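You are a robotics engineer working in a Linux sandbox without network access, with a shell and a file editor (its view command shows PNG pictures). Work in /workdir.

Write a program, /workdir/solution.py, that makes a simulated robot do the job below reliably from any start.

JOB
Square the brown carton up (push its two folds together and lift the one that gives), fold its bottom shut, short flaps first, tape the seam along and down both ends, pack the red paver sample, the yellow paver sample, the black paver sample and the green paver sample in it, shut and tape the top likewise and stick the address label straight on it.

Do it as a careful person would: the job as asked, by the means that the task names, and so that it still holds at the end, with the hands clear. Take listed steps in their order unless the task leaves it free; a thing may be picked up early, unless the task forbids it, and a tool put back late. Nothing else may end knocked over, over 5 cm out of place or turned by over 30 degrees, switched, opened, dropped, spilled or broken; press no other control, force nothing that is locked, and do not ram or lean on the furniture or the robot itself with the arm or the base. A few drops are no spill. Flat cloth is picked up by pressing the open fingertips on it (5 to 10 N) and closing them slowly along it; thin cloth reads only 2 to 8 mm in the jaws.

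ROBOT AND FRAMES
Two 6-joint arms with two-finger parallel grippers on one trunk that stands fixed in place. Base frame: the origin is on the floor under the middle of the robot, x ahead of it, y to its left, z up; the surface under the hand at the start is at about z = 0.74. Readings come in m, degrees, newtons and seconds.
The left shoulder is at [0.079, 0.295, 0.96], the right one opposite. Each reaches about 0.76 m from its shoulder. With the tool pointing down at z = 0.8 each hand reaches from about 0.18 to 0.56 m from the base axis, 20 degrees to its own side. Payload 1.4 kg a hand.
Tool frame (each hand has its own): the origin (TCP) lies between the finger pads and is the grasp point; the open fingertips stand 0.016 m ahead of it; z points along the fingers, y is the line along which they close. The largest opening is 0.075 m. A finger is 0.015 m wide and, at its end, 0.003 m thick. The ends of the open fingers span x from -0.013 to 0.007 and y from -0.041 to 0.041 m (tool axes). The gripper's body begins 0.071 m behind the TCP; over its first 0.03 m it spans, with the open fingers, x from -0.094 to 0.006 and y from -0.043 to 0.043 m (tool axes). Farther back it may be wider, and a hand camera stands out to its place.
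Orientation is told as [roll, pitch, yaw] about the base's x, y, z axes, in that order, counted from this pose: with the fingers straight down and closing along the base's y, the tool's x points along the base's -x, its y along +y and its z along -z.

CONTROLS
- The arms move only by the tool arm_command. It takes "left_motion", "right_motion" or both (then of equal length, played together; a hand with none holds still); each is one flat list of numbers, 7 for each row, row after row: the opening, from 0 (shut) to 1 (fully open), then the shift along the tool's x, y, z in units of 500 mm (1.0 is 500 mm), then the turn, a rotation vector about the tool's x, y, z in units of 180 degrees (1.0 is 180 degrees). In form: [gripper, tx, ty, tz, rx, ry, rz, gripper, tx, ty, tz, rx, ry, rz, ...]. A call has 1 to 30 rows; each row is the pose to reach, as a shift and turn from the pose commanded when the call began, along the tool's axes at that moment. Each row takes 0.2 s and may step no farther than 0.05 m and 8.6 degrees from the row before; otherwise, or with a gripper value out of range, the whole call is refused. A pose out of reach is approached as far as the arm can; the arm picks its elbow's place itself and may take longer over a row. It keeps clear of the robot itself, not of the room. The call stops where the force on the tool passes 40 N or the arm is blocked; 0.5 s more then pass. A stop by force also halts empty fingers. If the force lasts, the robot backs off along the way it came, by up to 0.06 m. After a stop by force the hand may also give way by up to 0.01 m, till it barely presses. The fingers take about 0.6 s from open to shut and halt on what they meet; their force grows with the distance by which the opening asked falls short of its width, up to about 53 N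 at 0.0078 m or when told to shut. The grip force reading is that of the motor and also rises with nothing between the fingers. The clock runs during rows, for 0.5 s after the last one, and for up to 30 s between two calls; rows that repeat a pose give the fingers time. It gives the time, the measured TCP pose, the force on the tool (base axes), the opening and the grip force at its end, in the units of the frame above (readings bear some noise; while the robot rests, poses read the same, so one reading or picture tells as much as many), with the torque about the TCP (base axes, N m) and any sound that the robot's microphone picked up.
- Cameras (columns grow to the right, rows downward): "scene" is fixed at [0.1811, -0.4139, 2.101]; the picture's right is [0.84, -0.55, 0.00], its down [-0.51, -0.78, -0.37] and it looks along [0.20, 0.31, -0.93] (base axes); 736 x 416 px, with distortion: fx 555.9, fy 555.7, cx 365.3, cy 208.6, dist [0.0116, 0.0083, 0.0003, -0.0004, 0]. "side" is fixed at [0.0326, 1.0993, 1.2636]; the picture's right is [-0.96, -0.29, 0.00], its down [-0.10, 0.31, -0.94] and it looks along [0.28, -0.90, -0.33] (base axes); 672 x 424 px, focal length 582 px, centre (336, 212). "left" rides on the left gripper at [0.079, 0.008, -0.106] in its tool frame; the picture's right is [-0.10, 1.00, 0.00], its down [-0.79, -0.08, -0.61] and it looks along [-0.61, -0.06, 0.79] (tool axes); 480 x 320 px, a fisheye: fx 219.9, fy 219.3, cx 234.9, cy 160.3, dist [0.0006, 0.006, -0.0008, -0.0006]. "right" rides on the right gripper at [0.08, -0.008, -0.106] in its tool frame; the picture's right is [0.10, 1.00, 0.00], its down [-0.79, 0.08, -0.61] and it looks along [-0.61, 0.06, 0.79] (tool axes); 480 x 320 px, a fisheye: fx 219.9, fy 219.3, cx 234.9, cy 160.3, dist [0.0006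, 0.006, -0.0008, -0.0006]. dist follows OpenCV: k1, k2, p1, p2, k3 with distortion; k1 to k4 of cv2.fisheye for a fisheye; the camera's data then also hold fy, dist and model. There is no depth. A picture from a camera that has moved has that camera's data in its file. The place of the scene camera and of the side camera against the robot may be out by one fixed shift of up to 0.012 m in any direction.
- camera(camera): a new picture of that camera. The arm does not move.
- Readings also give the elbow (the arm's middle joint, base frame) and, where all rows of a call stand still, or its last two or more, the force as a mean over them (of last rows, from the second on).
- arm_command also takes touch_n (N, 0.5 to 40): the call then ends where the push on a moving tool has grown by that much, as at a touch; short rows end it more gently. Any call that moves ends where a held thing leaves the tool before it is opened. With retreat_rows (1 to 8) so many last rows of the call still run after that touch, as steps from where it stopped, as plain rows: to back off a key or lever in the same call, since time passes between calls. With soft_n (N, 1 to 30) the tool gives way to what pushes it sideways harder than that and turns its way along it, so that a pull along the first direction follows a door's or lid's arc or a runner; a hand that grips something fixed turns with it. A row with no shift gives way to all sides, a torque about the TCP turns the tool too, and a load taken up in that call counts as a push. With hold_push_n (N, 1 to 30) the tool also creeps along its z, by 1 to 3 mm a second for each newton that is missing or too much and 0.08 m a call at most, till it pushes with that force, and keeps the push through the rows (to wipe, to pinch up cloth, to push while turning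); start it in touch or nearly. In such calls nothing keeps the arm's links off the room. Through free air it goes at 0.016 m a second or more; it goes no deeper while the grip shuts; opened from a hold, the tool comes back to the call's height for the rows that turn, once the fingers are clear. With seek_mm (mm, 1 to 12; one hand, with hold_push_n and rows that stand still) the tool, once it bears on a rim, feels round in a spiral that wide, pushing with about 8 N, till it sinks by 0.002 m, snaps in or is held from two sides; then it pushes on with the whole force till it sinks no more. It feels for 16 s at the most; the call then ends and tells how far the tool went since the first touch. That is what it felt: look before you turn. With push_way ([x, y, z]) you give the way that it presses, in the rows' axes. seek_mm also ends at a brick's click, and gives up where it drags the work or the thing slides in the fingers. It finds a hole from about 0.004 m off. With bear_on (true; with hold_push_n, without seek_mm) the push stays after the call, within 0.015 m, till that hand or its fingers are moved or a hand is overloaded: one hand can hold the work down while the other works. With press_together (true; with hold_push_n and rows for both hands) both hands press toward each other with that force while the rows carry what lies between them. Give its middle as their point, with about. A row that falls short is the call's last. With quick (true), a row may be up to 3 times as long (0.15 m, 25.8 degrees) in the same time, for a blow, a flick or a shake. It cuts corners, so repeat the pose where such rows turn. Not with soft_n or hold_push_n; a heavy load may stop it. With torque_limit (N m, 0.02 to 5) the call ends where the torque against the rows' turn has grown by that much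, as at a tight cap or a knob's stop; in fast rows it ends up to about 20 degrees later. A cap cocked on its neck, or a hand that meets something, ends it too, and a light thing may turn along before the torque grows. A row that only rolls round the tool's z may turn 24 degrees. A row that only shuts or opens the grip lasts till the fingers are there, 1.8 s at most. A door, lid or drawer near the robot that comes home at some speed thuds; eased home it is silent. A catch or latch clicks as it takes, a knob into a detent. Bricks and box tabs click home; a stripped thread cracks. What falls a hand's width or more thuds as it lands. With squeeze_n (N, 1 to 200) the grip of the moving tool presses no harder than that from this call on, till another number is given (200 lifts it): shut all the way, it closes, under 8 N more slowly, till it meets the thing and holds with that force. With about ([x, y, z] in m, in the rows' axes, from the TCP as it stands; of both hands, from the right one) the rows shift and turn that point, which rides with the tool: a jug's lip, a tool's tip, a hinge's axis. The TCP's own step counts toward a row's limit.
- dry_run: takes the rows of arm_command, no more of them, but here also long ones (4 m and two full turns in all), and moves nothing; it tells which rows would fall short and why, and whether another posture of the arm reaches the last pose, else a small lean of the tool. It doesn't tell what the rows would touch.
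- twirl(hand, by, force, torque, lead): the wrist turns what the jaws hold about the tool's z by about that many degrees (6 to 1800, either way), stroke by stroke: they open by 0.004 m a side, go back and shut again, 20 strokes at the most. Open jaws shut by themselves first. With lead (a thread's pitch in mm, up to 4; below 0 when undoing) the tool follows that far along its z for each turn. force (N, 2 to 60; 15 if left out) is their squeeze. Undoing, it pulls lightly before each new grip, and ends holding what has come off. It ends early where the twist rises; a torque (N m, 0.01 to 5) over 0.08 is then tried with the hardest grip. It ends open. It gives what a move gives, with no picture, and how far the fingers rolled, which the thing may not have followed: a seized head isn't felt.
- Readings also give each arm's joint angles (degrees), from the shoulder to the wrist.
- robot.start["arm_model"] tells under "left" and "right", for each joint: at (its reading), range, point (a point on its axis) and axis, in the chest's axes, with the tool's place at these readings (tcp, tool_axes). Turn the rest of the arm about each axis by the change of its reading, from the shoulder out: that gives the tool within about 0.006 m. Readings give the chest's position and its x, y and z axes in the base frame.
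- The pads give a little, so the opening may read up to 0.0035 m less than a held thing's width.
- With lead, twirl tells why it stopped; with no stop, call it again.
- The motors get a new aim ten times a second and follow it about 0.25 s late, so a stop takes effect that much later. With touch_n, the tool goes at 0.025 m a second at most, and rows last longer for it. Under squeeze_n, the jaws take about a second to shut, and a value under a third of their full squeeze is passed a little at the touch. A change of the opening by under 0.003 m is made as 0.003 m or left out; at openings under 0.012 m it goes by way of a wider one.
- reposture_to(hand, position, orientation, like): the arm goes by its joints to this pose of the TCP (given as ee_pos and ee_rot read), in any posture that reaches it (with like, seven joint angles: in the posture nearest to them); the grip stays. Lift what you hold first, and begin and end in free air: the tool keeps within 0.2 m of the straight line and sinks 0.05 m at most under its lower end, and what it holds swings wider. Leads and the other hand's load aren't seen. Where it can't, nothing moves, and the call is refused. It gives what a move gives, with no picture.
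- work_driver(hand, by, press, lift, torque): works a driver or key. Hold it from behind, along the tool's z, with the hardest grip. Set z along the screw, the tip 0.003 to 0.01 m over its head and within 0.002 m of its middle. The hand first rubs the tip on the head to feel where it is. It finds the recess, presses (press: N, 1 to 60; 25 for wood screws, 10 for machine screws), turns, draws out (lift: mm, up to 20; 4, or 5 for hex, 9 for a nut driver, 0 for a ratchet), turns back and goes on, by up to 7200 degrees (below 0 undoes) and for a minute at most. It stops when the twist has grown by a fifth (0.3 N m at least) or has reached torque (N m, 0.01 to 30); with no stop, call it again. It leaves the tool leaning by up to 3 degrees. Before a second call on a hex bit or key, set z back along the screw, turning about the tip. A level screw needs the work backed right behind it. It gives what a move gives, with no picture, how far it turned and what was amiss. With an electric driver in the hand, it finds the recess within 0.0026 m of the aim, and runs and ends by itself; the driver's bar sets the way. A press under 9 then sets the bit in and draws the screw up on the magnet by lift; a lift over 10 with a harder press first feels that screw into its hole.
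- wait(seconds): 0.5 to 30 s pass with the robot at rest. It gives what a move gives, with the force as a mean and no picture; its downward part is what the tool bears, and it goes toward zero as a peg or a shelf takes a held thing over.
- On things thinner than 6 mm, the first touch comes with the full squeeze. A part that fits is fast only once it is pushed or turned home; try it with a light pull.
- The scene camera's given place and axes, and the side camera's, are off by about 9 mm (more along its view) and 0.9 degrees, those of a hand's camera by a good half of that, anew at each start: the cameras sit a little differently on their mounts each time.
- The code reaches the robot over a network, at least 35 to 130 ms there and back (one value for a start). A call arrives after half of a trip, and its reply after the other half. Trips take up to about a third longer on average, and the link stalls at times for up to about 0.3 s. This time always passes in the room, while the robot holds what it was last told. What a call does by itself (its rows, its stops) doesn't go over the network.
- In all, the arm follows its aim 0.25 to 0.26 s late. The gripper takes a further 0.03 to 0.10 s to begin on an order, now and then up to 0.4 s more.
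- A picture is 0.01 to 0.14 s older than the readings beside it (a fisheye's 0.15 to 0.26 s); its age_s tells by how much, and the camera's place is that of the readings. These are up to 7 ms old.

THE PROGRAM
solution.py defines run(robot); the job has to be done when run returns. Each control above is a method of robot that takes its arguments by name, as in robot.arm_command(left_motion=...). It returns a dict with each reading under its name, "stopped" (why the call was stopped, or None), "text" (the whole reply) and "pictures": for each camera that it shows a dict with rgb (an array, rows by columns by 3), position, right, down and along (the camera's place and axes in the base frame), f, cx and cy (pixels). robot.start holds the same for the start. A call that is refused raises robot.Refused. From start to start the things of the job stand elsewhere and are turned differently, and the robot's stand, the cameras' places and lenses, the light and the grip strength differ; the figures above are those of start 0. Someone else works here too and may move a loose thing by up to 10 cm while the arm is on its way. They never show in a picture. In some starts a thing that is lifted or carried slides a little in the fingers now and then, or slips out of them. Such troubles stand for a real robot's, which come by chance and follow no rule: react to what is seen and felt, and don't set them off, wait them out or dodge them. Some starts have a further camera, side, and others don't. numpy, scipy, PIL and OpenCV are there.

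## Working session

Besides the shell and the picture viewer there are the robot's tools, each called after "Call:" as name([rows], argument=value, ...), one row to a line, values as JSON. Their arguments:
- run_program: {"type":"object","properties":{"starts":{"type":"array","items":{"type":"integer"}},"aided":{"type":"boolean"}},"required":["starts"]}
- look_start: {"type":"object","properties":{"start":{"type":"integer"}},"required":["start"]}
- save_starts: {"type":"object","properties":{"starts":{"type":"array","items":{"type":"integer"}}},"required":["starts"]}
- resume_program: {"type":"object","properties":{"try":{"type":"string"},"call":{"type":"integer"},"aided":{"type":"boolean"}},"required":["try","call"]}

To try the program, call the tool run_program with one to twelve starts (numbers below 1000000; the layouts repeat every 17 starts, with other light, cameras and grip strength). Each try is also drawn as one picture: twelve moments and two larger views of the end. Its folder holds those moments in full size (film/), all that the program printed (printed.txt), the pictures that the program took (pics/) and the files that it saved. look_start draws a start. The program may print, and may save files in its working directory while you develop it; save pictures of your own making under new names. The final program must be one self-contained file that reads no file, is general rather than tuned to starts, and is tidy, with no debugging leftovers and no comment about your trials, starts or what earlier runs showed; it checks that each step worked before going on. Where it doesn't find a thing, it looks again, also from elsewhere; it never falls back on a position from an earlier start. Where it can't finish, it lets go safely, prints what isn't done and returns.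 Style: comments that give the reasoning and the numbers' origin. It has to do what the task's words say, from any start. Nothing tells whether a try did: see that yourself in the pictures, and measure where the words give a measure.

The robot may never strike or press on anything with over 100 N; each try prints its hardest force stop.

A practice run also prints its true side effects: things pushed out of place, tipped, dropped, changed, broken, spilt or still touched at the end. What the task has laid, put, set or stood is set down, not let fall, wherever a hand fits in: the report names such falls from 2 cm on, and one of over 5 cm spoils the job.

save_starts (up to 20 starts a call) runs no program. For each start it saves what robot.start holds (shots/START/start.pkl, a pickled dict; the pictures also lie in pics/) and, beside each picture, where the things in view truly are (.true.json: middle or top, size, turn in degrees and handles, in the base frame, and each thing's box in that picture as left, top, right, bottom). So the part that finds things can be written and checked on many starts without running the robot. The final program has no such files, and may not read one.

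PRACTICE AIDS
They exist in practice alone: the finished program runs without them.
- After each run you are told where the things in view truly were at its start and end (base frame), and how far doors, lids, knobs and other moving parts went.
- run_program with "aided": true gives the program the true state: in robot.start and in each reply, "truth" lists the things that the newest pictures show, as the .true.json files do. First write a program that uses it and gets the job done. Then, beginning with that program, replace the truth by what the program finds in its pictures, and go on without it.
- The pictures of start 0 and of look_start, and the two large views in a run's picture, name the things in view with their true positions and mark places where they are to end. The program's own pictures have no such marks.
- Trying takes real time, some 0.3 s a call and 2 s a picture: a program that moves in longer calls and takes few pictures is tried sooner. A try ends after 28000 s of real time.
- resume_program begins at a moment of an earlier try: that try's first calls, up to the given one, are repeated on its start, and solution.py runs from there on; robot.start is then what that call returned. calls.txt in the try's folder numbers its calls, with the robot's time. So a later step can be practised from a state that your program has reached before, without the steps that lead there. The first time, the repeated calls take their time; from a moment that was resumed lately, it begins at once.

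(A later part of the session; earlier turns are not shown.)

Call:
run_program(starts=[34,35,36,37,38,40,42,44,46,48,49,50], aided=true)

```text
start 34: the program ran to its end; ended at 220 s after 135 calls; force stops 0; side effects: none; picture: runs/062_start34/film.png
truly, at the start (base frame, m): paver sample middle [0.324, 0.241, 0.757], turned -135.0 degrees; brown carton inside top [0.481, -0.087, 0.818], turned -109.0 degrees; paver sample middle [0.338, -0.013, 0.757], turned 6.0 degrees; paver sample middle [0.487, 0.12, 0.757], turned -85.0 degrees; paver sample middle [0.443, 0.233, 0.757], turned 75.0 degrees; address label middle [0.58, 0.12, 0.815], turned -90.0 degrees; brown carton back bottom flap middle [0.392, -0.215, 0.751], turned to 0.0 degrees (shut 90.0, open 0.0); brown carton front bottom flap middle [0.439, -0.073, 0.742], turned to 0.0 degrees (shut 90.0, open 0.0); brown carton left bottom flap middle [0.454, -0.041, 0.748], turned to 0.0 degrees (shut 90.0, open 0.0); brown carton right bottom flap middle [0.384, -0.25, 0.744], turned to -0.0 degrees (shut 90.0, open 0.0); brown carton back wall middle [0.473, -0.243, 0.751], turned to 178.0 degrees (shut 90.0, open 0.0); brown carton left wall middle [0.532, -0.067, 0.748], turned to 2.0 degrees (shut 90.0, open 0.0); brown carton right wall middle [0.462, -0.276, 0.744], turned to 2.0 degrees (shut 90.0, open 0.0); brown carton back top flap middle [0.555, -0.27, 0.751], turned to 0.0 degrees (shut 90.0, open 0.0); brown carton front top flap middle [0.603, -0.128, 0.742], turned to 0.0 degrees (shut 90.0, open 0.0); brown carton left top flap middle [0.611, -0.094, 0.748], turned to 0.0 degrees (shut 90.0, open 0.0)
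truly, at the end (base frame, m): paver sample middle [0.324, 0.241, 0.757], turned -135.0 degrees; brown carton inside top [0.431, -0.034, 0.819], turned -102.0 degrees; paver sample middle [0.401, 0.338, 0.757], turned 55.0 degrees; paver sample middle [0.487, 0.12, 0.757], turned -85.0 degrees; paver sample middle [0.443, 0.233, 0.757], turned 75.0 degrees; address label middle [0.58, 0.12, 0.815], turned -90.0 degrees; brown carton front bottom flap middle [0.387, -0.024, 0.742], turned to -0.0 degrees (shut 90.0, open 0.0); brown carton left bottom flap middle [0.399, 0.009, 0.748], turned to 0.4 degrees (shut 90.0, open 0.0); brown carton left wall middle [0.479, -0.009, 0.748], turned to 2.0 degrees (shut 90.0, open 0.0); red tape gun middle [0.398, -0.601, 0.769], turned 39.0 degrees; brown carton back bottom flap middle [0.355, -0.171, 0.751], turned to -0.1 degrees (shut 90.0, open 0.0); brown carton right bottom flap middle [0.352, -0.206, 0.745], turned to 0.4 degrees (shut 90.0, open 0.0); brown carton back wall middle [0.44, -0.189, 0.751], turned to 178.0 degrees (shut 90.0, open 0.0); brown carton left top flap middle [0.56, -0.026, 0.748], turned to 0.0 degrees (shut 90.0, open 0.0); brown carton front top flap middle [0.556, -0.061, 0.742], turned to 0.0 degrees (shut 90.0, open 0.0); brown carton right wall middle [0.432, -0.224, 0.744], turned to 2.0 degrees (shut 90.0, open 0.0)
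truly, parts that move: brown carton back bottom flap turns from 90 (shut) to 0 (open) degrees: 0 at the start, -0.1 to 0 on the way, -0.1 at the end; brown carton front bottom flap turns from 90 (shut) to 0 (open) degrees: 0 at the start, 0 to 0.1 on the way, -0 at the end; brown carton left bottom flap turns from 90 (shut) to 0 (open) degrees: 0 at the start, 0 to 0.4 on the way, 0.4 at the end; brown carton right bottom flap turns from 90 (shut) to 0 (open) degrees: -0 at the start, -0 to 0.4 on the way, 0.4 at the end; brown carton back wall turns from 90 (shut) to 0 (open) degrees: 178 at the start, 178 to 178 on the way, 178 at the end; brown carton left wall turns from 90 (shut) to 0 (open) degrees: 2 at the start, 2 to 2 on the way, 2 at the end; brown carton right wall turns from 90 (shut) to 0 (open) degrees: 2 at the start, 2 to 2 on the way, 2 at the end; brown carton back top flap turns from 90 (shut) to 0 (open) degrees: 0 at the start, 0 to 0 on the way, 0 at the end
FAILED 2 square the carton up ['square_up:438', 'slide_carton:432'] Failed('cannot slide the flat carton into reach')

start 35: the program ran to its end; ended at 236 s after 146 calls; force stops 0; side effects: none; picture: runs/062_start35/film.png
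truly, at the start (base frame, m): brown carton middle [0.46, -0.175, 0.742], turned -90.0 degrees; paver sample middle [0.415, 0.079, 0.757], turned 72.0 degrees; brown carton inside top [0.418, -0.175, 0.818], turned -90.0 degrees; paver sample middle [0.339, 0.185, 0.757], turned -156.0 degrees; paver sample middle [0.434, 0.185, 0.757], turned 142.0 degrees; paver sample middle [0.539, 0.182, 0.757], turned -102.0 degrees; address label middle [0.58, 0.07, 0.815], turned -90.0 degrees; brown carton left bottom flap middle [0.378, -0.14, 0.748], turned to 0.0 degrees (shut 90.0, open 0.0); brown carton front bottom flap middle [0.374, -0.175, 0.742], turned to 0.0 degrees (shut 90.0, open 0.0); brown carton left wall middle [0.46, -0.14, 0.748], turned to 2.0 degrees (shut 90.0, open 0.0); brown carton back bottom flap middle [0.374, -0.325, 0.751], turned to 0.0 degrees (shut 90.0, open 0.0); brown carton left top flap middle [0.542, -0.14, 0.748], turned to 0.0 degrees (shut 90.0, open 0.0); brown carton right bottom flap middle [0.378, -0.36, 0.744], turned to -0.0 degrees (shut 90.0, open 0.0); brown carton back wall middle [0.46, -0.325, 0.751], turned to 178.0 degrees (shut 90.0, open 0.0); brown carton front top flap middle [0.546, -0.175, 0.742], turned to 0.0 degrees (shut 90.0, open 0.0); brown carton right wall middle [0.46, -0.36, 0.744], turned to 2.0 degrees (shut 90.0, open 0.0)
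truly, at the end (base frame, m): brown carton middle [0.459, -0.198, 0.742], turned -70.0 degrees; paver sample middle [0.388, 0.288, 0.757], turned 57.0 degrees; brown carton inside top [0.419, -0.212, 0.818], turned -70.0 degrees; paver sample middle [0.339, 0.185, 0.757], turned -156.0 degrees; paver sample middle [0.434, 0.185, 0.757], turned 142.0 degrees; paver sample middle [0.539, 0.182, 0.757], turned -102.0 degrees; address label middle [0.58, 0.07, 0.815], turned -90.0 degrees; brown carton left wall middle [0.447, -0.165, 0.748], turned to 2.0 degrees (shut 90.0, open 0.0); brown carton right wall middle [0.521, -0.373, 0.744], turned to 2.0 degrees (shut 90.0, open 0.0); brown carton left bottom flap middle [0.369, -0.193, 0.748], turned to 0.2 degrees (shut 90.0, open 0.0); brown carton right bottom flap middle [0.443, -0.4, 0.744], turned to -0.0 degrees (shut 90.0, open 0.0); brown carton left top flap middle [0.525, -0.138, 0.748], turned to -0.0 degrees (shut 90.0, open 0.0); brown carton back wall middle [0.509, -0.34, 0.751], turned to 178.0 degrees (shut 90.0, open 0.0); brown carton front bottom flap middle [0.377, -0.227, 0.742], turned to 0.1 degrees (shut 90.0, open 0.0); brown carton back bottom flap middle [0.428, -0.368, 0.751], turned to 0.0 degrees (shut 90.0, open 0.0); brown carton front top flap middle [0.54, -0.169, 0.742], turned to 0.0 degrees (shut 90.0, open 0.0)
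truly, parts that move: brown carton left bottom flap turns from 90 (shut) to 0 (open) degrees: 0 at the start, 0 to 0.4 on the way, 0.2 at the end; brown carton front bottom flap turns from 90 (shut) to 0 (open) degrees: 0 at the start, 0 to 0.1 on the way, 0.1 at the end; brown carton left wall turns from 90 (shut) to 0 (open) degrees: 2 at the start, 2 to 2.1 on the way, 2 at the end; brown carton back bottom flap turns from 90 (shut) to 0 (open) degrees: 0 at the start, 0 to 0 on the way, 0 at the end; brown carton left top flap turns from 90 (shut) to 0 (open) degrees: 0 at the start, 0 to 0 on the way, -0 at the end; brown carton right bottom flap turns from 90 (shut) to 0 (open) degrees: -0 at the start, -0 to -0 on the way, -0 at the end; brown carton back wall turns from 90 (shut) to 0 (open) degrees: 178 at the start, 177.9 to 178 on the way, 178 at the end; brown carton front top flap turns from 90 (shut) to 0 (open) degrees: 0 at the start, 0 to 0 on the way, 0 at the end
FAILED 2 square the carton up ['square_up:438', 'slide_carton:432'] Failed('cannot slide the flat carton into reach')

start 36: the program ran to its end; ended at 342 s after 236 calls; force stops 1, the hardest at 40 N; side effects: sample carton left top is still touched; sample carton front bottom is still touched; sample carton front top is still touched; sample carton left bottom is still touched; picture: runs/062_start36/film.png
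truly, at the start (base frame, m): brown carton middle [0.395, -0.164, 0.742], turned -66.0 degrees; paver sample middle [0.368, 0.21, 0.757], turned 87.0 degrees; brown carton inside top [0.357, -0.181, 0.818], turned -66.0 degrees; paver sample middle [0.356, 0.071, 0.757], turned -89.0 degrees; paver sample middle [0.614, -0.033, 0.757], turned 124.0 degrees; paver sample middle [0.486, 0.204, 0.757], turned 22.0 degrees; address label middle [0.583, 0.218, 0.815], turned -95.0 degrees; brown carton left bottom flap middle [0.306, -0.165, 0.748], turned to 0.0 degrees (shut 90.0, open 0.0); brown carton left wall middle [0.381, -0.132, 0.748], turned to 2.0 degrees (shut 90.0, open 0.0); brown carton front bottom flap middle [0.317, -0.199, 0.742], turned to 0.0 degrees (shut 90.0, open 0.0); brown carton left top flap middle [0.456, -0.098, 0.748], turned to 0.0 degrees (shut 90.0, open 0.0); brown carton front top flap middle [0.474, -0.128, 0.742], turned to 0.0 degrees (shut 90.0, open 0.0); brown carton back bottom flap middle [0.378, -0.336, 0.751], turned to 0.0 degrees (shut 90.0, open 0.0); brown carton back wall middle [0.457, -0.3, 0.751], turned to 178.0 degrees (shut 90.0, open 0.0); brown carton right bottom flap middle [0.396, -0.366, 0.744], turned to -0.0 degrees (shut 90.0, open 0.0); brown carton back top flap middle [0.535, -0.265, 0.751], turned to 0.0 degrees (shut 90.0, open 0.0)
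truly, at the end (base frame, m): brown carton middle [0.26, -0.065, 0.921], turned -75.0 degrees; paver sample middle [0.368, 0.21, 0.757], turned 87.0 degrees; paver sample middle [0.393, 0.303, 0.757], turned -90.0 degrees; paver sample middle [0.577, 0.066, 0.757], turned 94.0 degrees; paver sample middle [0.486, 0.204, 0.757], turned 22.0 degrees; address label middle [0.583, 0.218, 0.815], turned -95.0 degrees; brown carton right bottom flap middle [0.383, -0.115, 0.942], turned to 5.9 degrees (shut 90.0, open 0.0); brown carton left bottom flap middle [0.335, 0.075, 0.93], turned to 43.0 degrees (shut 90.0, open 0.0); brown carton front bottom flap middle [0.312, -0.052, 0.989], turned to -0.1 degrees (shut 90.0, open 0.0); brown carton left wall middle [0.278, 0.085, 0.879], turned to 112.6 degrees (shut 90.0, open 0.0); brown carton right wall middle [0.337, -0.13, 0.876], turned to 112.6 degrees (shut 90.0, open 0.0); brown carton back bottom flap middle [0.413, 0.036, 0.894], turned to -18.5 degrees (shut 90.0, open 0.0); brown carton back wall middle [0.354, 0.02, 0.834], turned to 67.4 degrees (shut 90.0, open 0.0); brown carton left top flap middle [0.228, 0.075, 0.815], turned to -3.7 degrees (shut 90.0, open 0.0); brown carton front top flap middle [0.21, -0.078, 0.852], turned to 1.9 degrees (shut 90.0, open 0.0); brown carton back top flap middle [0.299, 0.007, 0.769], turned to 7.1 degrees (shut 90.0, open 0.0)
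truly, parts that move: brown carton left bottom flap turns from 90 (shut) to 0 (open) degrees: 0 at the start, -0.5 to 70.4 on the way, 43 at the end; brown carton left wall turns from 90 (shut) to 0 (open) degrees: 2 at the start, 2 to 135 on the way, 112.6 at the end; brown carton front bottom flap turns from 90 (shut) to 0 (open) degrees: 0 at the start, -2.7 to 0.1 on the way, -0.1 at the end; brown carton left top flap turns from 90 (shut) to 0 (open) degrees: 0 at the start, -15.9 to 0.4 on the way, -3.7 at the end; brown carton front top flap turns from 90 (shut) to 0 (open) degrees: 0 at the start, -1.4 to 2.1 on the way, 1.9 at the end; brown carton back bottom flap turns from 90 (shut) to 0 (open) degrees: 0 at the start, -21.2 to 1 on the way, -18.5 at the end; brown carton back wall turns from 90 (shut) to 0 (open) degrees: 178 at the start, 45 to 178 on the way, 67.4 at the end; brown carton right bottom flap turns from 90 (shut) to 0 (open) degrees: -0 at the start, -0 to 21.2 on the way, 5.9 at the end
FAILED 5 fold the bottom shut long ['fold_long_flaps:552'] Failed('the near flap does not go down')

start 37: the program ran to its end; ended at 313 s after 207 calls; force stops 0; side effects: none; picture: runs/062_start37/film.png
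truly, at the start (base frame, m): brown carton middle [0.377, -0.113, 0.742], turned -6.0 degrees; paver sample middle [0.397, 0.194, 0.757], turned -162.0 degrees; brown carton inside top [0.373, -0.155, 0.818], turned -6.0 degrees; paver sample middle [0.285, 0.099, 0.757], turned -66.0 degrees; paver sample middle [0.301, 0.272, 0.757], turned 157.0 degrees; paver sample middle [0.383, 0.074, 0.757], turned 174.0 degrees; address label middle [0.532, 0.138, 0.815], turned -114.0 degrees; brown carton left wall middle [0.342, -0.109, 0.748], turned to 2.0 degrees (shut 90.0, open 0.0); brown carton left top flap middle [0.351, -0.027, 0.748], turned to 0.0 degrees (shut 90.0, open 0.0); brown carton left bottom flap middle [0.334, -0.191, 0.748], turned to 0.0 degrees (shut 90.0, open 0.0); brown carton front top flap middle [0.386, -0.027, 0.742], turned to 0.0 degrees (shut 90.0, open 0.0); brown carton front bottom flap middle [0.369, -0.199, 0.742], turned to 0.0 degrees (shut 90.0, open 0.0); label feeder middle [0.556, 0.127, 0.777], turned -114.0 degrees; brown carton back wall middle [0.527, -0.128, 0.751], turned to 178.0 degrees (shut 90.0, open 0.0); brown carton back top flap middle [0.535, -0.042, 0.751], turned to 0.0 degrees (shut 90.0, open 0.0); brown carton back bottom flap middle [0.518, -0.214, 0.751], turned to 0.0 degrees (shut 90.0, open 0.0)
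truly, at the end (base frame, m): paver sample middle [0.397, 0.194, 0.757], turned -162.0 degrees; brown carton inside top [0.387, -0.031, 0.818], turned -96.0 degrees; paver sample middle [0.529, 0.276, 0.757], turned -90.0 degrees; paver sample middle [0.301, 0.272, 0.757], turned 157.0 degrees; paver sample middle [0.408, 0.296, 0.757], turned -90.0 degrees; address label middle [0.532, 0.138, 0.815], turned -114.0 degrees; brown carton left bottom flap middle [0.35, 0.008, 0.748], turned to -0.0 degrees (shut 90.0, open 0.0); brown carton front bottom flap middle [0.343, -0.026, 0.742], turned to 0.2 degrees (shut 90.0, open 0.0); brown carton left wall middle [0.432, 0.0, 0.748], turned to 2.0 degrees (shut 90.0, open 0.0); brown carton back bottom flap middle [0.327, -0.175, 0.751], turned to 0.2 degrees (shut 90.0, open 0.0); brown carton right bottom flap middle [0.327, -0.211, 0.744], turned to 0.1 degrees (shut 90.0, open 0.0); brown carton back wall middle [0.413, -0.184, 0.751], turned to 178.0 degrees (shut 90.0, open 0.0); brown carton left top flap middle [0.514, -0.009, 0.748], turned to 0.0 degrees (shut 90.0, open 0.0); brown carton front top flap middle [0.514, -0.044, 0.742], turned to 0.1 degrees (shut 90.0, open 0.0); brown carton right wall middle [0.409, -0.22, 0.744], turned to 2.0 degrees (shut 90.0, open 0.0); brown carton back top flap middle [0.499, -0.194, 0.751], turned to 0.1 degrees (shut 90.0, open 0.0)
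truly, parts that move: brown carton left wall turns from 90 (shut) to 0 (open) degrees: 2 at the start, 2 to 2.1 on the way, 2 at the end; brown carton left top flap turns from 90 (shut) to 0 (open) degrees: 0 at the start, 0 to 0 on the way, 0 at the end; brown carton left bottom flap turns from 90 (shut) to 0 (open) degrees: 0 at the start, -0.1 to 0 on the way, -0 at the end; brown carton front top flap turns from 90 (shut) to 0 (open) degrees: 0 at the start, 0 to 0.1 on the way, 0.1 at the end; brown carton front bottom flap turns from 90 (shut) to 0 (open) degrees: 0 at the start, 0 to 0.4 on the way, 0.2 at the end; brown carton back wall turns from 90 (shut) to 0 (open) degrees: 178 at the start, 177.9 to 178 on the way, 178 at the end; brown carton back top flap turns from 90 (shut) to 0 (open) degrees: 0 at the start, -0.2 to 0.5 on the way, 0.1 at the end; brown carton back bottom flap turns from 90 (shut) to 0 (open) degrees: 0 at the start, 0 to 0.3 on the way, 0.2 at the end
FAILED 3 stand it bottom up ['stand_up:491'] Failed('cannot get hold of the bottom flap')

start 38: the program ran to its end; ended at 248 s after 176 calls; force stops 1, the hardest at 40 N; side effects: none; picture: runs/062_start38/film.png
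truly, at the start (base frame, m): brown carton middle [0.415, -0.075, 0.742], turned -67.0 degrees; paver sample middle [0.292, 0.127, 0.757], turned 121.0 degrees; brown carton inside top [0.377, -0.092, 0.818], turned -67.0 degrees; paver sample middle [0.317, 0.256, 0.757], turned -134.0 degrees; paver sample middle [0.411, 0.125, 0.757], turned -91.0 degrees; paver sample middle [0.436, 0.194, 0.757], turned -84.0 degrees; address label middle [0.579, 0.165, 0.815], turned -64.0 degrees; brown carton left bottom flap middle [0.326, -0.076, 0.748], turned to 0.0 degrees (shut 90.0, open 0.0); brown carton front bottom flap middle [0.336, -0.109, 0.742], turned to 0.0 degrees (shut 90.0, open 0.0); brown carton left wall middle [0.401, -0.043, 0.748], turned to 2.0 degrees (shut 90.0, open 0.0); brown carton back bottom flap middle [0.395, -0.247, 0.751], turned to 0.0 degrees (shut 90.0, open 0.0); brown carton left top flap middle [0.477, -0.01, 0.748], turned to 0.0 degrees (shut 90.0, open 0.0); brown carton front top flap middle [0.494, -0.041, 0.742], turned to 0.0 degrees (shut 90.0, open 0.0); brown carton back wall middle [0.475, -0.213, 0.751], turned to 178.0 degrees (shut 90.0, open 0.0); brown carton right bottom flap middle [0.413, -0.278, 0.744], turned to -0.0 degrees (shut 90.0, open 0.0); brown carton back top flap middle [0.554, -0.179, 0.751], turned to 0.0 degrees (shut 90.0, open 0.0)
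truly, at the end (base frame, m): brown carton middle [0.424, -0.015, 0.742], turned -80.0 degrees; paver sample middle [0.292, 0.127, 0.757], turned 121.0 degrees; brown carton inside top [0.383, -0.022, 0.818], turned -80.0 degrees; paver sample middle [0.317, 0.256, 0.757], turned -134.0 degrees; paver sample middle [0.411, 0.125, 0.757], turned -90.0 degrees; paver sample middle [0.436, 0.194, 0.757], turned -84.0 degrees; address label middle [0.579, 0.165, 0.815], turned -64.0 degrees; brown carton left bottom flap middle [0.336, 0.011, 0.772], turned to 0.0 degrees (shut 90.0, open 0.0); brown carton front bottom flap middle [0.34, -0.03, 0.742], turned to 0.2 degrees (shut 90.0, open 0.0); brown carton back bottom flap middle [0.365, -0.168, 0.799], turned to -0.0 degrees (shut 90.0, open 0.0); brown carton left wall middle [0.417, 0.025, 0.772], turned to 21.0 degrees (shut 90.0, open 0.0); brown carton back wall middle [0.45, -0.152, 0.799], turned to 159.0 degrees (shut 90.0, open 0.0); brown carton right bottom flap middle [0.376, -0.207, 0.769], turned to -0.0 degrees (shut 90.0, open 0.0); brown carton left top flap middle [0.498, 0.04, 0.772], turned to 0.0 degrees (shut 90.0, open 0.0); brown carton right wall middle [0.457, -0.192, 0.769], turned to 21.0 degrees (shut 90.0, open 0.0); brown carton front top flap middle [0.509, 0.001, 0.742], turned to 0.6 degrees (shut 90.0, open 0.0)
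truly, parts that move: brown carton left bottom flap turns from 90 (shut) to 0 (open) degrees: 0 at the start, 0 to 0 on the way, 0 at the end; brown carton front bottom flap turns from 90 (shut) to 0 (open) degrees: 0 at the start, 0 to 0.2 on the way, 0.2 at the end; brown carton left wall turns from 90 (shut) to 0 (open) degrees: 2 at the start, 2 to 87.6 on the way, 21 at the end; brown carton back bottom flap turns from 90 (shut) to 0 (open) degrees: 0 at the start, 0 to 0 on the way, -0 at the end; brown carton left top flap turns from 90 (shut) to 0 (open) degrees: 0 at the start, 0 to 0 on the way, 0 at the end; brown carton front top flap turns from 90 (shut) to 0 (open) degrees: 0 at the start, 0 to 0.6 on the way, 0.6 at the end; brown carton back wall turns from 90 (shut) to 0 (open) degrees: 178 at the start, 92.4 to 178 on the way, 159 at the end; brown carton right bottom flap turns from 90 (shut) to 0 (open) degrees: -0 at the start, -0 to -0 on the way, -0 at the end
FAILED 3 stand it bottom up ['stand_up:491'] Failed('cannot get hold of the bottom flap')

start 40: the program ran to its end; ended at 228 s after 162 calls; force stops 2, the hardest at 40 N; side effects: sample carton left bottom is still touched; sample carton right bottom is still touched; picture: runs/062_start40/film.png
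truly, at the start (base frame, m): brown carton middle [0.504, -0.159, 0.742], turned -110.0 degrees; paver sample middle [0.539, 0.232, 0.757], turned 59.0 degrees; brown carton inside top [0.464, -0.144, 0.818], turned -110.0 degrees; paver sample middle [0.411, 0.155, 0.757], turned -96.0 degrees; paver sample middle [0.396, 0.244, 0.757], turned 97.0 degrees; paver sample middle [0.548, 0.123, 0.757], turned 46.0 degrees; address label middle [0.693, 0.14, 0.815], turned -77.0 degrees; brown carton left bottom flap middle [0.439, -0.097, 0.748], turned to 0.0 degrees (shut 90.0, open 0.0); brown carton front bottom flap middle [0.423, -0.129, 0.742], turned to 0.0 degrees (shut 90.0, open 0.0); brown carton back bottom flap middle [0.371, -0.27, 0.751], turned to 0.0 degrees (shut 90.0, open 0.0); brown carton right bottom flap middle [0.362, -0.304, 0.744], turned to -0.0 degrees (shut 90.0, open 0.0); brown carton left wall middle [0.516, -0.126, 0.748], turned to 2.0 degrees (shut 90.0, open 0.0); brown carton back wall middle [0.452, -0.3, 0.751], turned to 178.0 degrees (shut 90.0, open 0.0); label feeder middle [0.718, 0.146, 0.777], turned -77.0 degrees; brown carton left top flap middle [0.593, -0.155, 0.748], turned to 0.0 degrees (shut 90.0, open 0.0); brown carton front top flap middle [0.585, -0.189, 0.742], turned to 0.0 degrees (shut 90.0, open 0.0)
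truly, at the end (base frame, m): brown carton middle [0.365, -0.109, 0.864], turned -46.0 degrees; paver sample middle [0.539, 0.232, 0.757], turned 59.0 degrees; brown carton inside top [0.42, -0.055, 0.906], turned -46.0 degrees; paver sample middle [0.411, 0.155, 0.757], turned -96.0 degrees; paver sample middle [0.396, 0.244, 0.757], turned 97.0 degrees; paver sample middle [0.548, 0.123, 0.757], turned 46.0 degrees; address label middle [0.693, 0.14, 0.815], turned -77.0 degrees; brown carton left bottom flap middle [0.324, 0.039, 0.946], turned to 0.5 degrees (shut 90.0, open 0.0); brown carton right bottom flap middle [0.474, -0.118, 0.946], turned to 9.9 degrees (shut 90.0, open 0.0); brown carton right wall middle [0.48, -0.121, 0.864], turned to 107.6 degrees (shut 90.0, open 0.0); brown carton left wall middle [0.324, 0.039, 0.864], turned to 107.6 degrees (shut 90.0, open 0.0); brown carton front bottom flap middle [0.365, -0.109, 0.95], turned to -0.8 degrees (shut 90.0, open 0.0); brown carton back bottom flap middle [0.442, 0.029, 0.95], turned to -5.8 degrees (shut 90.0, open 0.0); brown carton right top flap middle [0.48, -0.121, 0.781], turned to -0.0 degrees (shut 90.0, open 0.0); brown carton back wall middle [0.439, 0.026, 0.864], turned to 72.4 degrees (shut 90.0, open 0.0); brown carton left top flap middle [0.324, 0.039, 0.782], turned to 0.0 degrees (shut 90.0, open 0.0)
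truly, parts that move: brown carton left bottom flap turns from 90 (shut) to 0 (open) degrees: 0 at the start, 0 to 0.5 on the way, 0.5 at the end; brown carton front bottom flap turns from 90 (shut) to 0 (open) degrees: 0 at the start, -1 to 0.2 on the way, -0.8 at the end; brown carton back bottom flap turns from 90 (shut) to 0 (open) degrees: 0 at the start, -22.7 to 0.2 on the way, -5.8 at the end; brown carton right bottom flap turns from 90 (shut) to 0 (open) degrees: -0 at the start, -0 to 15.4 on the way, 9.9 at the end; brown carton left wall turns from 90 (shut) to 0 (open) degrees: 2 at the start, 2 to 135 on the way, 107.6 at the end; brown carton back wall turns from 90 (shut) to 0 (open) degrees: 178 at the start, 45 to 178 on the way, 72.4 at the end; brown carton left top flap turns from 90 (shut) to 0 (open) degrees: 0 at the start, 0 to 0 on the way, 0 at the end; brown carton front top flap turns from 90 (shut) to 0 (open) degrees: 0 at the start, 0 to 1.5 on the way, 0.2 at the end
FAILED 4 fold the bottom shut short ['fold_short_flaps:525', 'see_box:136'] Failed('the carton is not standing where it should')

start 42: the program ran to its end; ended at 314 s after 228 calls; force stops 0; side effects: none; picture: runs/062_start42/film.png
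truly, at the start (base frame, m): paver sample middle [0.499, 0.28, 0.757], turned 89.0 degrees; brown carton inside top [0.468, -0.075, 0.818], turned -90.0 degrees; paver sample middle [0.38, 0.112, 0.757], turned -178.0 degrees; paver sample middle [0.499, 0.099, 0.757], turned 18.0 degrees; paver sample middle [0.613, 0.28, 0.757], turned -70.0 degrees; address label middle [0.63, 0.17, 0.815], turned -90.0 degrees; brown carton left bottom flap middle [0.428, -0.04, 0.748], turned to 0.0 degrees (shut 90.0, open 0.0); brown carton front bottom flap middle [0.424, -0.075, 0.742], turned to 0.0 degrees (shut 90.0, open 0.0); brown carton back bottom flap middle [0.424, -0.225, 0.751], turned to 0.0 degrees (shut 90.0, open 0.0); brown carton left wall middle [0.51, -0.04, 0.748], turned to 2.0 degrees (shut 90.0, open 0.0); brown carton right bottom flap middle [0.428, -0.26, 0.744], turned to -0.0 degrees (shut 90.0, open 0.0); brown carton back wall middle [0.51, -0.225, 0.751], turned to 178.0 degrees (shut 90.0, open 0.0); brown carton right wall middle [0.51, -0.26, 0.744], turned to 2.0 degrees (shut 90.0, open 0.0); brown carton left top flap middle [0.592, -0.04, 0.748], turned to 0.0 degrees (shut 90.0, open 0.0); brown carton front top flap middle [0.596, -0.075, 0.742], turned to 0.0 degrees (shut 90.0, open 0.0); brown carton back top flap middle [0.596, -0.225, 0.751], turned to 0.0 degrees (shut 90.0, open 0.0)
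truly, at the end (base frame, m): paver sample middle [0.499, 0.28, 0.757], turned 89.0 degrees; brown carton inside top [0.399, 0.03, 0.819], turned -84.0 degrees; paver sample middle [0.465, 0.18, 0.757], turned -67.0 degrees; paver sample middle [0.384, 0.257, 0.757], turned 56.0 degrees; paver sample middle [0.613, 0.28, 0.757], turned -70.0 degrees; address label middle [0.63, 0.17, 0.815], turned -90.0 degrees; brown carton left bottom flap middle [0.355, 0.06, 0.748], turned to 0.2 degrees (shut 90.0, open 0.0); brown carton front bottom flap middle [0.355, 0.025, 0.742], turned to 0.0 degrees (shut 90.0, open 0.0); brown carton left wall middle [0.437, 0.069, 0.748], turned to 2.0 degrees (shut 90.0, open 0.0); brown carton back bottom flap middle [0.37, -0.124, 0.751], turned to 0.4 degrees (shut 90.0, open 0.0); brown carton right bottom flap middle [0.378, -0.159, 0.744], turned to -0.0 degrees (shut 90.0, open 0.0); brown carton back wall middle [0.456, -0.115, 0.751], turned to 178.0 degrees (shut 90.0, open 0.0); brown carton left top flap middle [0.519, 0.077, 0.748], turned to 0.0 degrees (shut 90.0, open 0.0); brown carton front top flap middle [0.526, 0.043, 0.742], turned to 0.0 degrees (shut 90.0, open 0.0); brown carton right wall middle [0.46, -0.15, 0.744], turned to 2.0 degrees (shut 90.0, open 0.0); brown carton back top flap middle [0.542, -0.106, 0.751], turned to 0.3 degrees (shut 90.0, open 0.0)
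truly, parts that move: brown carton left bottom flap turns from 90 (shut) to 0 (open) degrees: 0 at the start, 0 to 0.4 on the way, 0.2 at the end; brown carton front bottom flap turns from 90 (shut) to 0 (open) degrees: 0 at the start, 0 to 0.1 on the way, 0 at the end; brown carton back bottom flap turns from 90 (shut) to 0 (open) degrees: 0 at the start, 0 to 0.5 on the way, 0.4 at the end; brown carton left wall turns from 90 (shut) to 0 (open) degrees: 2 at the start, 2 to 2 on the way, 2 at the end; brown carton right bottom flap turns from 90 (shut) to 0 (open) degrees: -0 at the start, -0.1 to -0 on the way, -0 at the end; brown carton back wall turns from 90 (shut) to 0 (open) degrees: 178 at the start, 178 to 178 on the way, 178 at the end; brown carton right wall turns from 90 (shut) to 0 (open) degrees: 2 at the start, 2 to 2 on the way, 2 at the end; brown carton left top flap turns from 90 (shut) to 0 (open) degrees: 0 at the start, 0 to 0 on the way, 0 at the end
FAILED 3 stand it bottom up ['stand_up:491'] Failed('cannot get hold of the bottom flap')

start 44: the program ran to its end; ended at 223 s after 138 calls; force stops 0; side effects: none; picture: runs/062_start44/film.png
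truly, at the start (base frame, m): brown carton middle [0.345, -0.13, 0.742], turned -76.0 degrees; paver sample middle [0.298, 0.094, 0.757], turned -58.0 degrees; brown carton inside top [0.304, -0.14, 0.818], turned -76.0 degrees; paver sample middle [0.438, 0.194, 0.757], turned -41.0 degrees; paver sample middle [0.427, 0.085, 0.757], turned 20.0 degrees; paver sample middle [0.404, 0.294, 0.757], turned 11.0 degrees; address label middle [0.533, 0.087, 0.815], turned -87.0 degrees; brown carton left bottom flap middle [0.256, -0.115, 0.748], turned to 0.0 degrees (shut 90.0, open 0.0); brown carton left wall middle [0.337, -0.096, 0.748], turned to 2.0 degrees (shut 90.0, open 0.0); brown carton front bottom flap middle [0.261, -0.15, 0.742], turned to 0.0 degrees (shut 90.0, open 0.0); brown carton left top flap middle [0.417, -0.076, 0.748], turned to 0.0 degrees (shut 90.0, open 0.0); brown carton front top flap middle [0.429, -0.109, 0.742], turned to 0.0 degrees (shut 90.0, open 0.0); brown carton back bottom flap middle [0.296, -0.296, 0.751], turned to 0.0 degrees (shut 90.0, open 0.0); brown carton back wall middle [0.38, -0.275, 0.751], turned to 178.0 degrees (shut 90.0, open 0.0); brown carton back top flap middle [0.464, -0.255, 0.751], turned to 0.0 degrees (shut 90.0, open 0.0); brown carton right bottom flap middle [0.308, -0.329, 0.744], turned to -0.0 degrees (shut 90.0, open 0.0)
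truly, at the end (base frame, m): paver sample middle [0.298, 0.094, 0.757], turned -58.0 degrees; brown carton inside top [0.294, -0.066, 0.818], turned -84.0 degrees; paver sample middle [0.438, 0.194, 0.757], turned -41.0 degrees; paver sample middle [0.293, 0.205, 0.757], turned 123.0 degrees; paver sample middle [0.404, 0.294, 0.757], turned 11.0 degrees; address label middle [0.533, 0.087, 0.815], turned -87.0 degrees; cement brick middle [0.71, -0.57, 0.775], turned -87.0 degrees; brown carton back top flap middle [0.438, -0.201, 0.751], turned to 0.0 degrees (shut 90.0, open 0.0); brown carton front top flap middle [0.422, -0.052, 0.742], turned to 0.0 degrees (shut 90.0, open 0.0); brown carton back wall middle [0.352, -0.21, 0.751], turned to 178.0 degrees (shut 90.0, open 0.0); cement brick middle [0.715, -0.575, 0.845], turned -92.0 degrees; brown carton left top flap middle [0.414, -0.018, 0.748], turned to 0.0 degrees (shut 90.0, open 0.0); brown carton left wall middle [0.332, -0.026, 0.748], turned to 2.0 degrees (shut 90.0, open 0.0); brown carton right top flap middle [0.437, -0.237, 0.744], turned to -0.0 degrees (shut 90.0, open 0.0); brown carton right wall middle [0.355, -0.245, 0.744], turned to 2.0 degrees (shut 90.0, open 0.0); brown carton back bottom flap middle [0.266, -0.219, 0.751], turned to 0.0 degrees (shut 90.0, open 0.0)
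truly, parts that move: brown carton left bottom flap turns from 90 (shut) to 0 (open) degrees: 0 at the start, 0 to 0 on the way, 0 at the end; brown carton left wall turns from 90 (shut) to 0 (open) degrees: 2 at the start, 2 to 2 on the way, 2 at the end; brown carton front bottom flap turns from 90 (shut) to 0 (open) degrees: 0 at the start, 0 to 0 on the way, 0 at the end; brown carton left top flap turns from 90 (shut) to 0 (open) degrees: 0 at the start, 0 to 0 on the way, 0 at the end; brown carton front top flap turns from 90 (shut) to 0 (open) degrees: 0 at the start, 0 to 0 on the way, 0 at the end; brown carton back bottom flap turns from 90 (shut) to 0 (open) degrees: 0 at the start, 0 to 0 on the way, 0 at the end; brown carton back wall turns from 90 (shut) to 0 (open) degrees: 178 at the start, 178 to 178 on the way, 178 at the end; brown carton back top flap turns from 90 (shut) to 0 (open) degrees: 0 at the start, 0 to 0 on the way, 0 at the end
FAILED 2 square the carton up ['square_up:438', 'slide_carton:432'] Failed('cannot slide the flat carton into reach')

start 46: the program ran to its end; ended at 249 s after 156 calls; force stops 0; side effects: none; picture: runs/062_start46/film.png
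truly, at the start (base frame, m): brown carton middle [0.51, -0.075, 0.742], turned -90.0 degrees; paver sample middle [0.38, 0.082, 0.757], turned 131.0 degrees; brown carton inside top [0.468, -0.075, 0.818], turned -90.0 degrees; paver sample middle [0.362, 0.248, 0.757], turned 7.0 degrees; paver sample middle [0.477, 0.109, 0.757], turned 24.0 degrees; paver sample middle [0.483, 0.239, 0.757], turned 40.0 degrees; address label middle [0.63, 0.17, 0.815], turned -90.0 degrees; brown carton front bottom flap middle [0.424, -0.075, 0.742], turned to 0.0 degrees (shut 90.0, open 0.0); brown carton left bottom flap middle [0.428, -0.04, 0.748], turned to 0.0 degrees (shut 90.0, open 0.0); brown carton back bottom flap middle [0.424, -0.225, 0.751], turned to 0.0 degrees (shut 90.0, open 0.0); brown carton left wall middle [0.51, -0.04, 0.748], turned to 2.0 degrees (shut 90.0, open 0.0); brown carton back wall middle [0.51, -0.225, 0.751], turned to 178.0 degrees (shut 90.0, open 0.0); brown carton left top flap middle [0.592, -0.04, 0.748], turned to 0.0 degrees (shut 90.0, open 0.0); brown carton front top flap middle [0.596, -0.075, 0.742], turned to 0.0 degrees (shut 90.0, open 0.0); brown carton back top flap middle [0.596, -0.225, 0.751], turned to 0.0 degrees (shut 90.0, open 0.0); label feeder middle [0.656, 0.17, 0.777], turned -90.0 degrees
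truly, at the end (base frame, m): brown carton middle [0.448, 0.01, 0.742], turned -90.0 degrees; paver sample middle [0.406, 0.351, 0.757], turned 55.0 degrees; brown carton inside top [0.406, 0.01, 0.818], turned -90.0 degrees; paver sample middle [0.362, 0.248, 0.757], turned 7.0 degrees; paver sample middle [0.384, 0.147, 0.757], turned 89.0 degrees; paver sample middle [0.483, 0.239, 0.757], turned 40.0 degrees; address label middle [0.63, 0.17, 0.815], turned -90.0 degrees; brown carton left wall middle [0.448, 0.045, 0.748], turned to 2.0 degrees (shut 90.0, open 0.0); brown carton left bottom flap middle [0.365, 0.045, 0.748], turned to 0.2 degrees (shut 90.0, open 0.0); brown carton left top flap middle [0.53, 0.045, 0.748], turned to 0.0 degrees (shut 90.0, open 0.0); brown carton front bottom flap middle [0.362, 0.01, 0.742], turned to 0.1 degrees (shut 90.0, open 0.0); brown carton front top flap middle [0.534, 0.01, 0.742], turned to 0.0 degrees (shut 90.0, open 0.0); red tape gun middle [0.448, -0.558, 0.769], turned 53.0 degrees; brown carton back wall middle [0.448, -0.14, 0.751], turned to 178.0 degrees (shut 90.0, open 0.0); brown carton back bottom flap middle [0.362, -0.14, 0.751], turned to 0.0 degrees (shut 90.0, open 0.0); brown carton back top flap middle [0.534, -0.14, 0.751], turned to 0.0 degrees (shut 90.0, open 0.0)
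truly, parts that move: brown carton front bottom flap turns from 90 (shut) to 0 (open) degrees: 0 at the start, 0 to 0.1 on the way, 0.1 at the end; brown carton left bottom flap turns from 90 (shut) to 0 (open) degrees: 0 at the start, 0 to 0.4 on the way, 0.2 at the end; brown carton back bottom flap turns from 90 (shut) to 0 (open) degrees: 0 at the start, 0 to 0 on the way, 0 at the end; brown carton left wall turns from 90 (shut) to 0 (open) degrees: 2 at the start, 2 to 2 on the way, 2 at the end; brown carton back wall turns from 90 (shut) to 0 (open) degrees: 178 at the start, 178 to 178 on the way, 178 at the end; brown carton left top flap turns from 90 (shut) to 0 (open) degrees: 0 at the start, 0 to 0 on the way, 0 at the end; brown carton front top flap turns from 90 (shut) to 0 (open) degrees: 0 at the start, 0 to 0 on the way, 0 at the end; brown carton back top flap turns from 90 (shut) to 0 (open) degrees: 0 at the start, 0 to 0 on the way, 0 at the end
FAILED 2 square the carton up ['square_up:438', 'slide_carton:432'] Failed('cannot slide the flat carton into reach')

start 48: the program ran to its end; ended at 137 s after 85 calls; force stops 0; side effects: none; picture: runs/062_start48/film.png
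truly, at the start (base frame, m): brown carton middle [0.51, -0.175, 0.742], turned -90.0 degrees; paver sample middle [0.406, 0.196, 0.757], turned -22.0 degrees; brown carton inside top [0.468, -0.175, 0.818], turned -90.0 degrees; paver sample middle [0.446, 0.024, 0.757], turned 109.0 degrees; paver sample middle [0.675, -0.062, 0.757], turned 4.0 degrees; paver sample middle [0.542, 0.191, 0.757], turned 59.0 degrees; address label middle [0.63, 0.07, 0.815], turned -90.0 degrees; brown carton left bottom flap middle [0.428, -0.14, 0.748], turned to 0.0 degrees (shut 90.0, open 0.0); brown carton front bottom flap middle [0.424, -0.175, 0.742], turned to 0.0 degrees (shut 90.0, open 0.0); brown carton left wall middle [0.51, -0.14, 0.748], turned to 2.0 degrees (shut 90.0, open 0.0); brown carton back bottom flap middle [0.424, -0.325, 0.751], turned to 0.0 degrees (shut 90.0, open 0.0); brown carton right bottom flap middle [0.428, -0.36, 0.744], turned to -0.0 degrees (shut 90.0, open 0.0); brown carton back wall middle [0.51, -0.325, 0.751], turned to 178.0 degrees (shut 90.0, open 0.0); label feeder middle [0.656, 0.07, 0.777], turned -90.0 degrees; brown carton left top flap middle [0.592, -0.14, 0.748], turned to 0.0 degrees (shut 90.0, open 0.0); brown carton front top flap middle [0.596, -0.175, 0.742], turned to 0.0 degrees (shut 90.0, open 0.0)
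truly, at the end (base frame, m): paver sample middle [0.406, 0.196, 0.757], turned -22.0 degrees; brown carton inside top [0.374, -0.258, 0.818], turned -52.0 degrees; paver sample middle [0.441, 0.3, 0.757], turned 56.0 degrees; paver sample middle [0.524, -0.114, 0.757], turned 1.0 degrees; paver sample middle [0.542, 0.191, 0.757], turned 59.0 degrees; address label middle [0.63, 0.07, 0.815], turned -90.0 degrees; label feeder middle [0.656, 0.07, 0.777], turned -90.0 degrees; cement brick middle [0.88, 0.17, 0.775], turned -95.0 degrees; brown carton back bottom flap middle [0.431, -0.403, 0.751], turned to 0.0 degrees (shut 90.0, open 0.0); brown carton right bottom flap middle [0.456, -0.429, 0.744], turned to -0.0 degrees (shut 90.0, open 0.0)
truly, parts that move: brown carton left bottom flap turns from 90 (shut) to 0 (open) degrees: 0 at the start, 0 to 0 on the way, 0 at the end; brown carton front bottom flap turns from 90 (shut) to 0 (open) degrees: 0 at the start, 0 to 0 on the way, 0 at the end; brown carton left wall turns from 90 (shut) to 0 (open) degrees: 2 at the start, 2 to 2 on the way, 2 at the end; brown carton back bottom flap turns from 90 (shut) to 0 (open) degrees: 0 at the start, 0 to 0 on the way, 0 at the end; brown carton right bottom flap turns from 90 (shut) to 0 (open) degrees: -0 at the start, -0 to -0 on the way, -0 at the end; brown carton back wall turns from 90 (shut) to 0 (open) degrees: 178 at the start, 178 to 178 on the way, 178 at the end; brown carton left top flap turns from 90 (shut) to 0 (open) degrees: 0 at the start, 0 to 0 on the way, 0 at the end; brown carton front top flap turns from 90 (shut) to 0 (open) degrees: 0 at the start, 0 to 0 on the way, -0 at the end
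FAILED 1 make room ['make_room:361', 'carrying:273', 'move_paver:328', 'take:250'] Failed('cannot get hold of the black')

start 49: the program ran to its end; ended at 297 s after 174 calls; force stops 1, the hardest at 40 N; side effects: none; picture: runs/062_start49/film.png
truly, at the start (base frame, m): brown carton middle [0.391, -0.217, 0.742], turned -10.0 degrees; paver sample middle [0.422, 0.191, 0.757], turned 123.0 degrees; brown carton inside top [0.383, -0.258, 0.818], turned -10.0 degrees; paver sample middle [0.325, 0.116, 0.757], turned -87.0 degrees; paver sample middle [0.427, 0.004, 0.757], turned 9.0 degrees; paver sample middle [0.327, 0.028, 0.757], turned 153.0 degrees; address label middle [0.555, 0.026, 0.815], turned -66.0 degrees; brown carton left top flap middle [0.371, -0.13, 0.748], turned to 0.0 degrees (shut 90.0, open 0.0); brown carton left wall middle [0.356, -0.211, 0.748], turned to 2.0 degrees (shut 90.0, open 0.0); brown carton front top flap middle [0.406, -0.132, 0.742], turned to 0.0 degrees (shut 90.0, open 0.0); brown carton left bottom flap middle [0.342, -0.292, 0.748], turned to 0.0 degrees (shut 90.0, open 0.0); brown carton front bottom flap middle [0.376, -0.302, 0.742], turned to 0.0 degrees (shut 90.0, open 0.0); label feeder middle [0.578, 0.036, 0.777], turned -66.0 degrees; brown carton back top flap middle [0.554, -0.159, 0.751], turned to 0.0 degrees (shut 90.0, open 0.0); brown carton back wall middle [0.538, -0.244, 0.751], turned to 178.0 degrees (shut 90.0, open 0.0); brown carton back bottom flap middle [0.523, -0.329, 0.751], turned to 0.0 degrees (shut 90.0, open 0.0)
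truly, at the end (base frame, m): brown carton middle [0.38, -0.143, 0.742], turned -60.0 degrees; paver sample middle [0.422, 0.191, 0.757], turned 123.0 degrees; brown carton inside top [0.344, -0.165, 0.818], turned -60.0 degrees; paver sample middle [0.325, 0.116, 0.757], turned -87.0 degrees; paver sample middle [0.389, 0.276, 0.757], turned 125.0 degrees; paver sample middle [0.527, 0.257, 0.757], turned -123.0 degrees; address label middle [0.555, 0.026, 0.815], turned -66.0 degrees; brown carton left wall middle [0.362, -0.113, 0.748], turned to 2.0 degrees (shut 90.0, open 0.0); brown carton left top flap middle [0.433, -0.071, 0.748], turned to 0.2 degrees (shut 90.0, open 0.0); brown carton left bottom flap middle [0.291, -0.155, 0.748], turned to 0.3 degrees (shut 90.0, open 0.0); brown carton front top flap middle [0.455, -0.1, 0.742], turned to 0.0 degrees (shut 90.0, open 0.0); brown carton front bottom flap middle [0.305, -0.187, 0.742], turned to 0.0 degrees (shut 90.0, open 0.0); brown carton right wall middle [0.473, -0.303, 0.744], turned to 2.0 degrees (shut 90.0, open 0.0); brown carton right bottom flap middle [0.402, -0.345, 0.744], turned to -0.0 degrees (shut 90.0, open 0.0); brown carton right top flap middle [0.545, -0.262, 0.744], turned to -0.0 degrees (shut 90.0, open 0.0); brown carton back wall middle [0.456, -0.273, 0.751], turned to 178.0 degrees (shut 90.0, open 0.0)
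truly, parts that move: brown carton left top flap turns from 90 (shut) to 0 (open) degrees: 0 at the start, 0 to 0.4 on the way, 0.2 at the end; brown carton left wall turns from 90 (shut) to 0 (open) degrees: 2 at the start, 2 to 2 on the way, 2 at the end; brown carton front top flap turns from 90 (shut) to 0 (open) degrees: 0 at the start, 0 to 0 on the way, 0 at the end; brown carton left bottom flap turns from 90 (shut) to 0 (open) degrees: 0 at the start, 0 to 0.4 on the way, 0.3 at the end; brown carton front bottom flap turns from 90 (shut) to 0 (open) degrees: 0 at the start, 0 to 0.5 on the way, 0 at the end; brown carton back top flap turns from 90 (shut) to 0 (open) degrees: 0 at the start, 0 to 0 on the way, 0 at the end; brown carton back wall turns from 90 (shut) to 0 (open) degrees: 178 at the start, 178 to 178 on the way, 178 at the end; brown carton back bottom flap turns from 90 (shut) to 0 (open) degrees: 0 at the start, 0 to 0.4 on the way, 0.4 at the end
FAILED 2 square the carton up ['square_up:438', 'slide_carton:432'] Failed('cannot slide the flat carton into reach')

start 50: the program ran to its end; ended at 152 s after 100 calls; force stops 0; side effects: none; picture: runs/062_start50/film.png
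truly, at the start (base frame, m): brown carton middle [0.488, -0.191, 0.742], turned -121.0 degrees; paver sample middle [0.301, -0.005, 0.757], turned -38.0 degrees; brown carton inside top [0.452, -0.169, 0.818], turned -121.0 degrees; paver sample middle [0.319, 0.214, 0.757], turned 101.0 degrees; paver sample middle [0.422, 0.014, 0.757], turned 20.0 degrees; paver sample middle [0.412, 0.211, 0.757], turned 171.0 degrees; address label middle [0.563, 0.047, 0.815], turned -116.0 degrees; brown carton back bottom flap middle [0.337, -0.275, 0.751], turned to 0.0 degrees (shut 90.0, open 0.0); brown carton front bottom flap middle [0.414, -0.146, 0.742], turned to 0.0 degrees (shut 90.0, open 0.0); brown carton left bottom flap middle [0.435, -0.118, 0.748], turned to 0.0 degrees (shut 90.0, open 0.0); brown carton right bottom flap middle [0.322, -0.307, 0.744], turned to -0.0 degrees (shut 90.0, open 0.0); brown carton back wall middle [0.411, -0.319, 0.751], turned to 178.0 degrees (shut 90.0, open 0.0); brown carton left wall middle [0.506, -0.16, 0.748], turned to 2.0 degrees (shut 90.0, open 0.0); brown carton back top flap middle [0.485, -0.364, 0.751], turned to 0.0 degrees (shut 90.0, open 0.0); brown carton front top flap middle [0.562, -0.235, 0.742], turned to 0.0 degrees (shut 90.0, open 0.0); brown carton left top flap middle [0.577, -0.203, 0.748], turned to 0.0 degrees (shut 90.0, open 0.0)
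truly, at the end (base frame, m): brown carton middle [0.488, -0.191, 0.742], turned -121.0 degrees; paver sample middle [0.394, 0.317, 0.757], turned 91.0 degrees; brown carton inside top [0.452, -0.169, 0.818], turned -121.0 degrees; paver sample middle [0.319, 0.214, 0.757], turned 101.0 degrees; paver sample middle [0.487, 0.087, 0.757], turned 12.0 degrees; paver sample middle [0.412, 0.211, 0.757], turned 171.0 degrees; address label middle [0.563, 0.047, 0.815], turned -116.0 degrees; label feeder middle [0.587, 0.036, 0.777], turned -116.0 degrees; brown carton left bottom flap middle [0.435, -0.118, 0.748], turned to 0.0 degrees (shut 90.0, open 0.0); brown carton front bottom flap middle [0.414, -0.146, 0.742], turned to 0.0 degrees (shut 90.0, open 0.0); brown carton left wall middle [0.506, -0.16, 0.748], turned to 2.0 degrees (shut 90.0, open 0.0); brown carton left top flap middle [0.577, -0.203, 0.748], turned to 0.0 degrees (shut 90.0, open 0.0); cement brick middle [0.78, 0.17, 0.775], turned -95.0 degrees; brown carton front top flap middle [0.562, -0.235, 0.742], turned to 0.0 degrees (shut 90.0, open 0.0); brown carton back bottom flap middle [0.337, -0.275, 0.751], turned to 0.0 degrees (shut 90.0, open 0.0); brown carton back wall middle [0.411, -0.319, 0.751], turned to 178.0 degrees (shut 90.0, open 0.0)
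truly, parts that move: brown carton back bottom flap turns from 90 (shut) to 0 (open) degrees: 0 at the start, 0 to 0 on the way, 0 at the end; brown carton front bottom flap turns from 90 (shut) to 0 (open) degrees: 0 at the start, 0 to 0 on the way, 0 at the end; brown carton left bottom flap turns from 90 (shut) to 0 (open) degrees: 0 at the start, 0 to 0 on the way, 0 at the end; brown carton right bottom flap turns from 90 (shut) to 0 (open) degrees: -0 at the start, -0 to -0 on the way, -0 at the end; brown carton back wall turns from 90 (shut) to 0 (open) degrees: 178 at the start, 178 to 178 on the way, 178 at the end; brown carton left wall turns from 90 (shut) to 0 (open) degrees: 2 at the start, 2 to 2 on the way, 2 at the end; brown carton back top flap turns from 90 (shut) to 0 (open) degrees: 0 at the start, 0 to 0 on the way, 0 at the end; brown carton front top flap turns from 90 (shut) to 0 (open) degrees: 0 at the start, 0 to 0 on the way, 0 at the end
FAILED 1 make room ['make_room:361', 'carrying:273', 'move_paver:328', 'take:250'] Failed('cannot get hold of the black')
```

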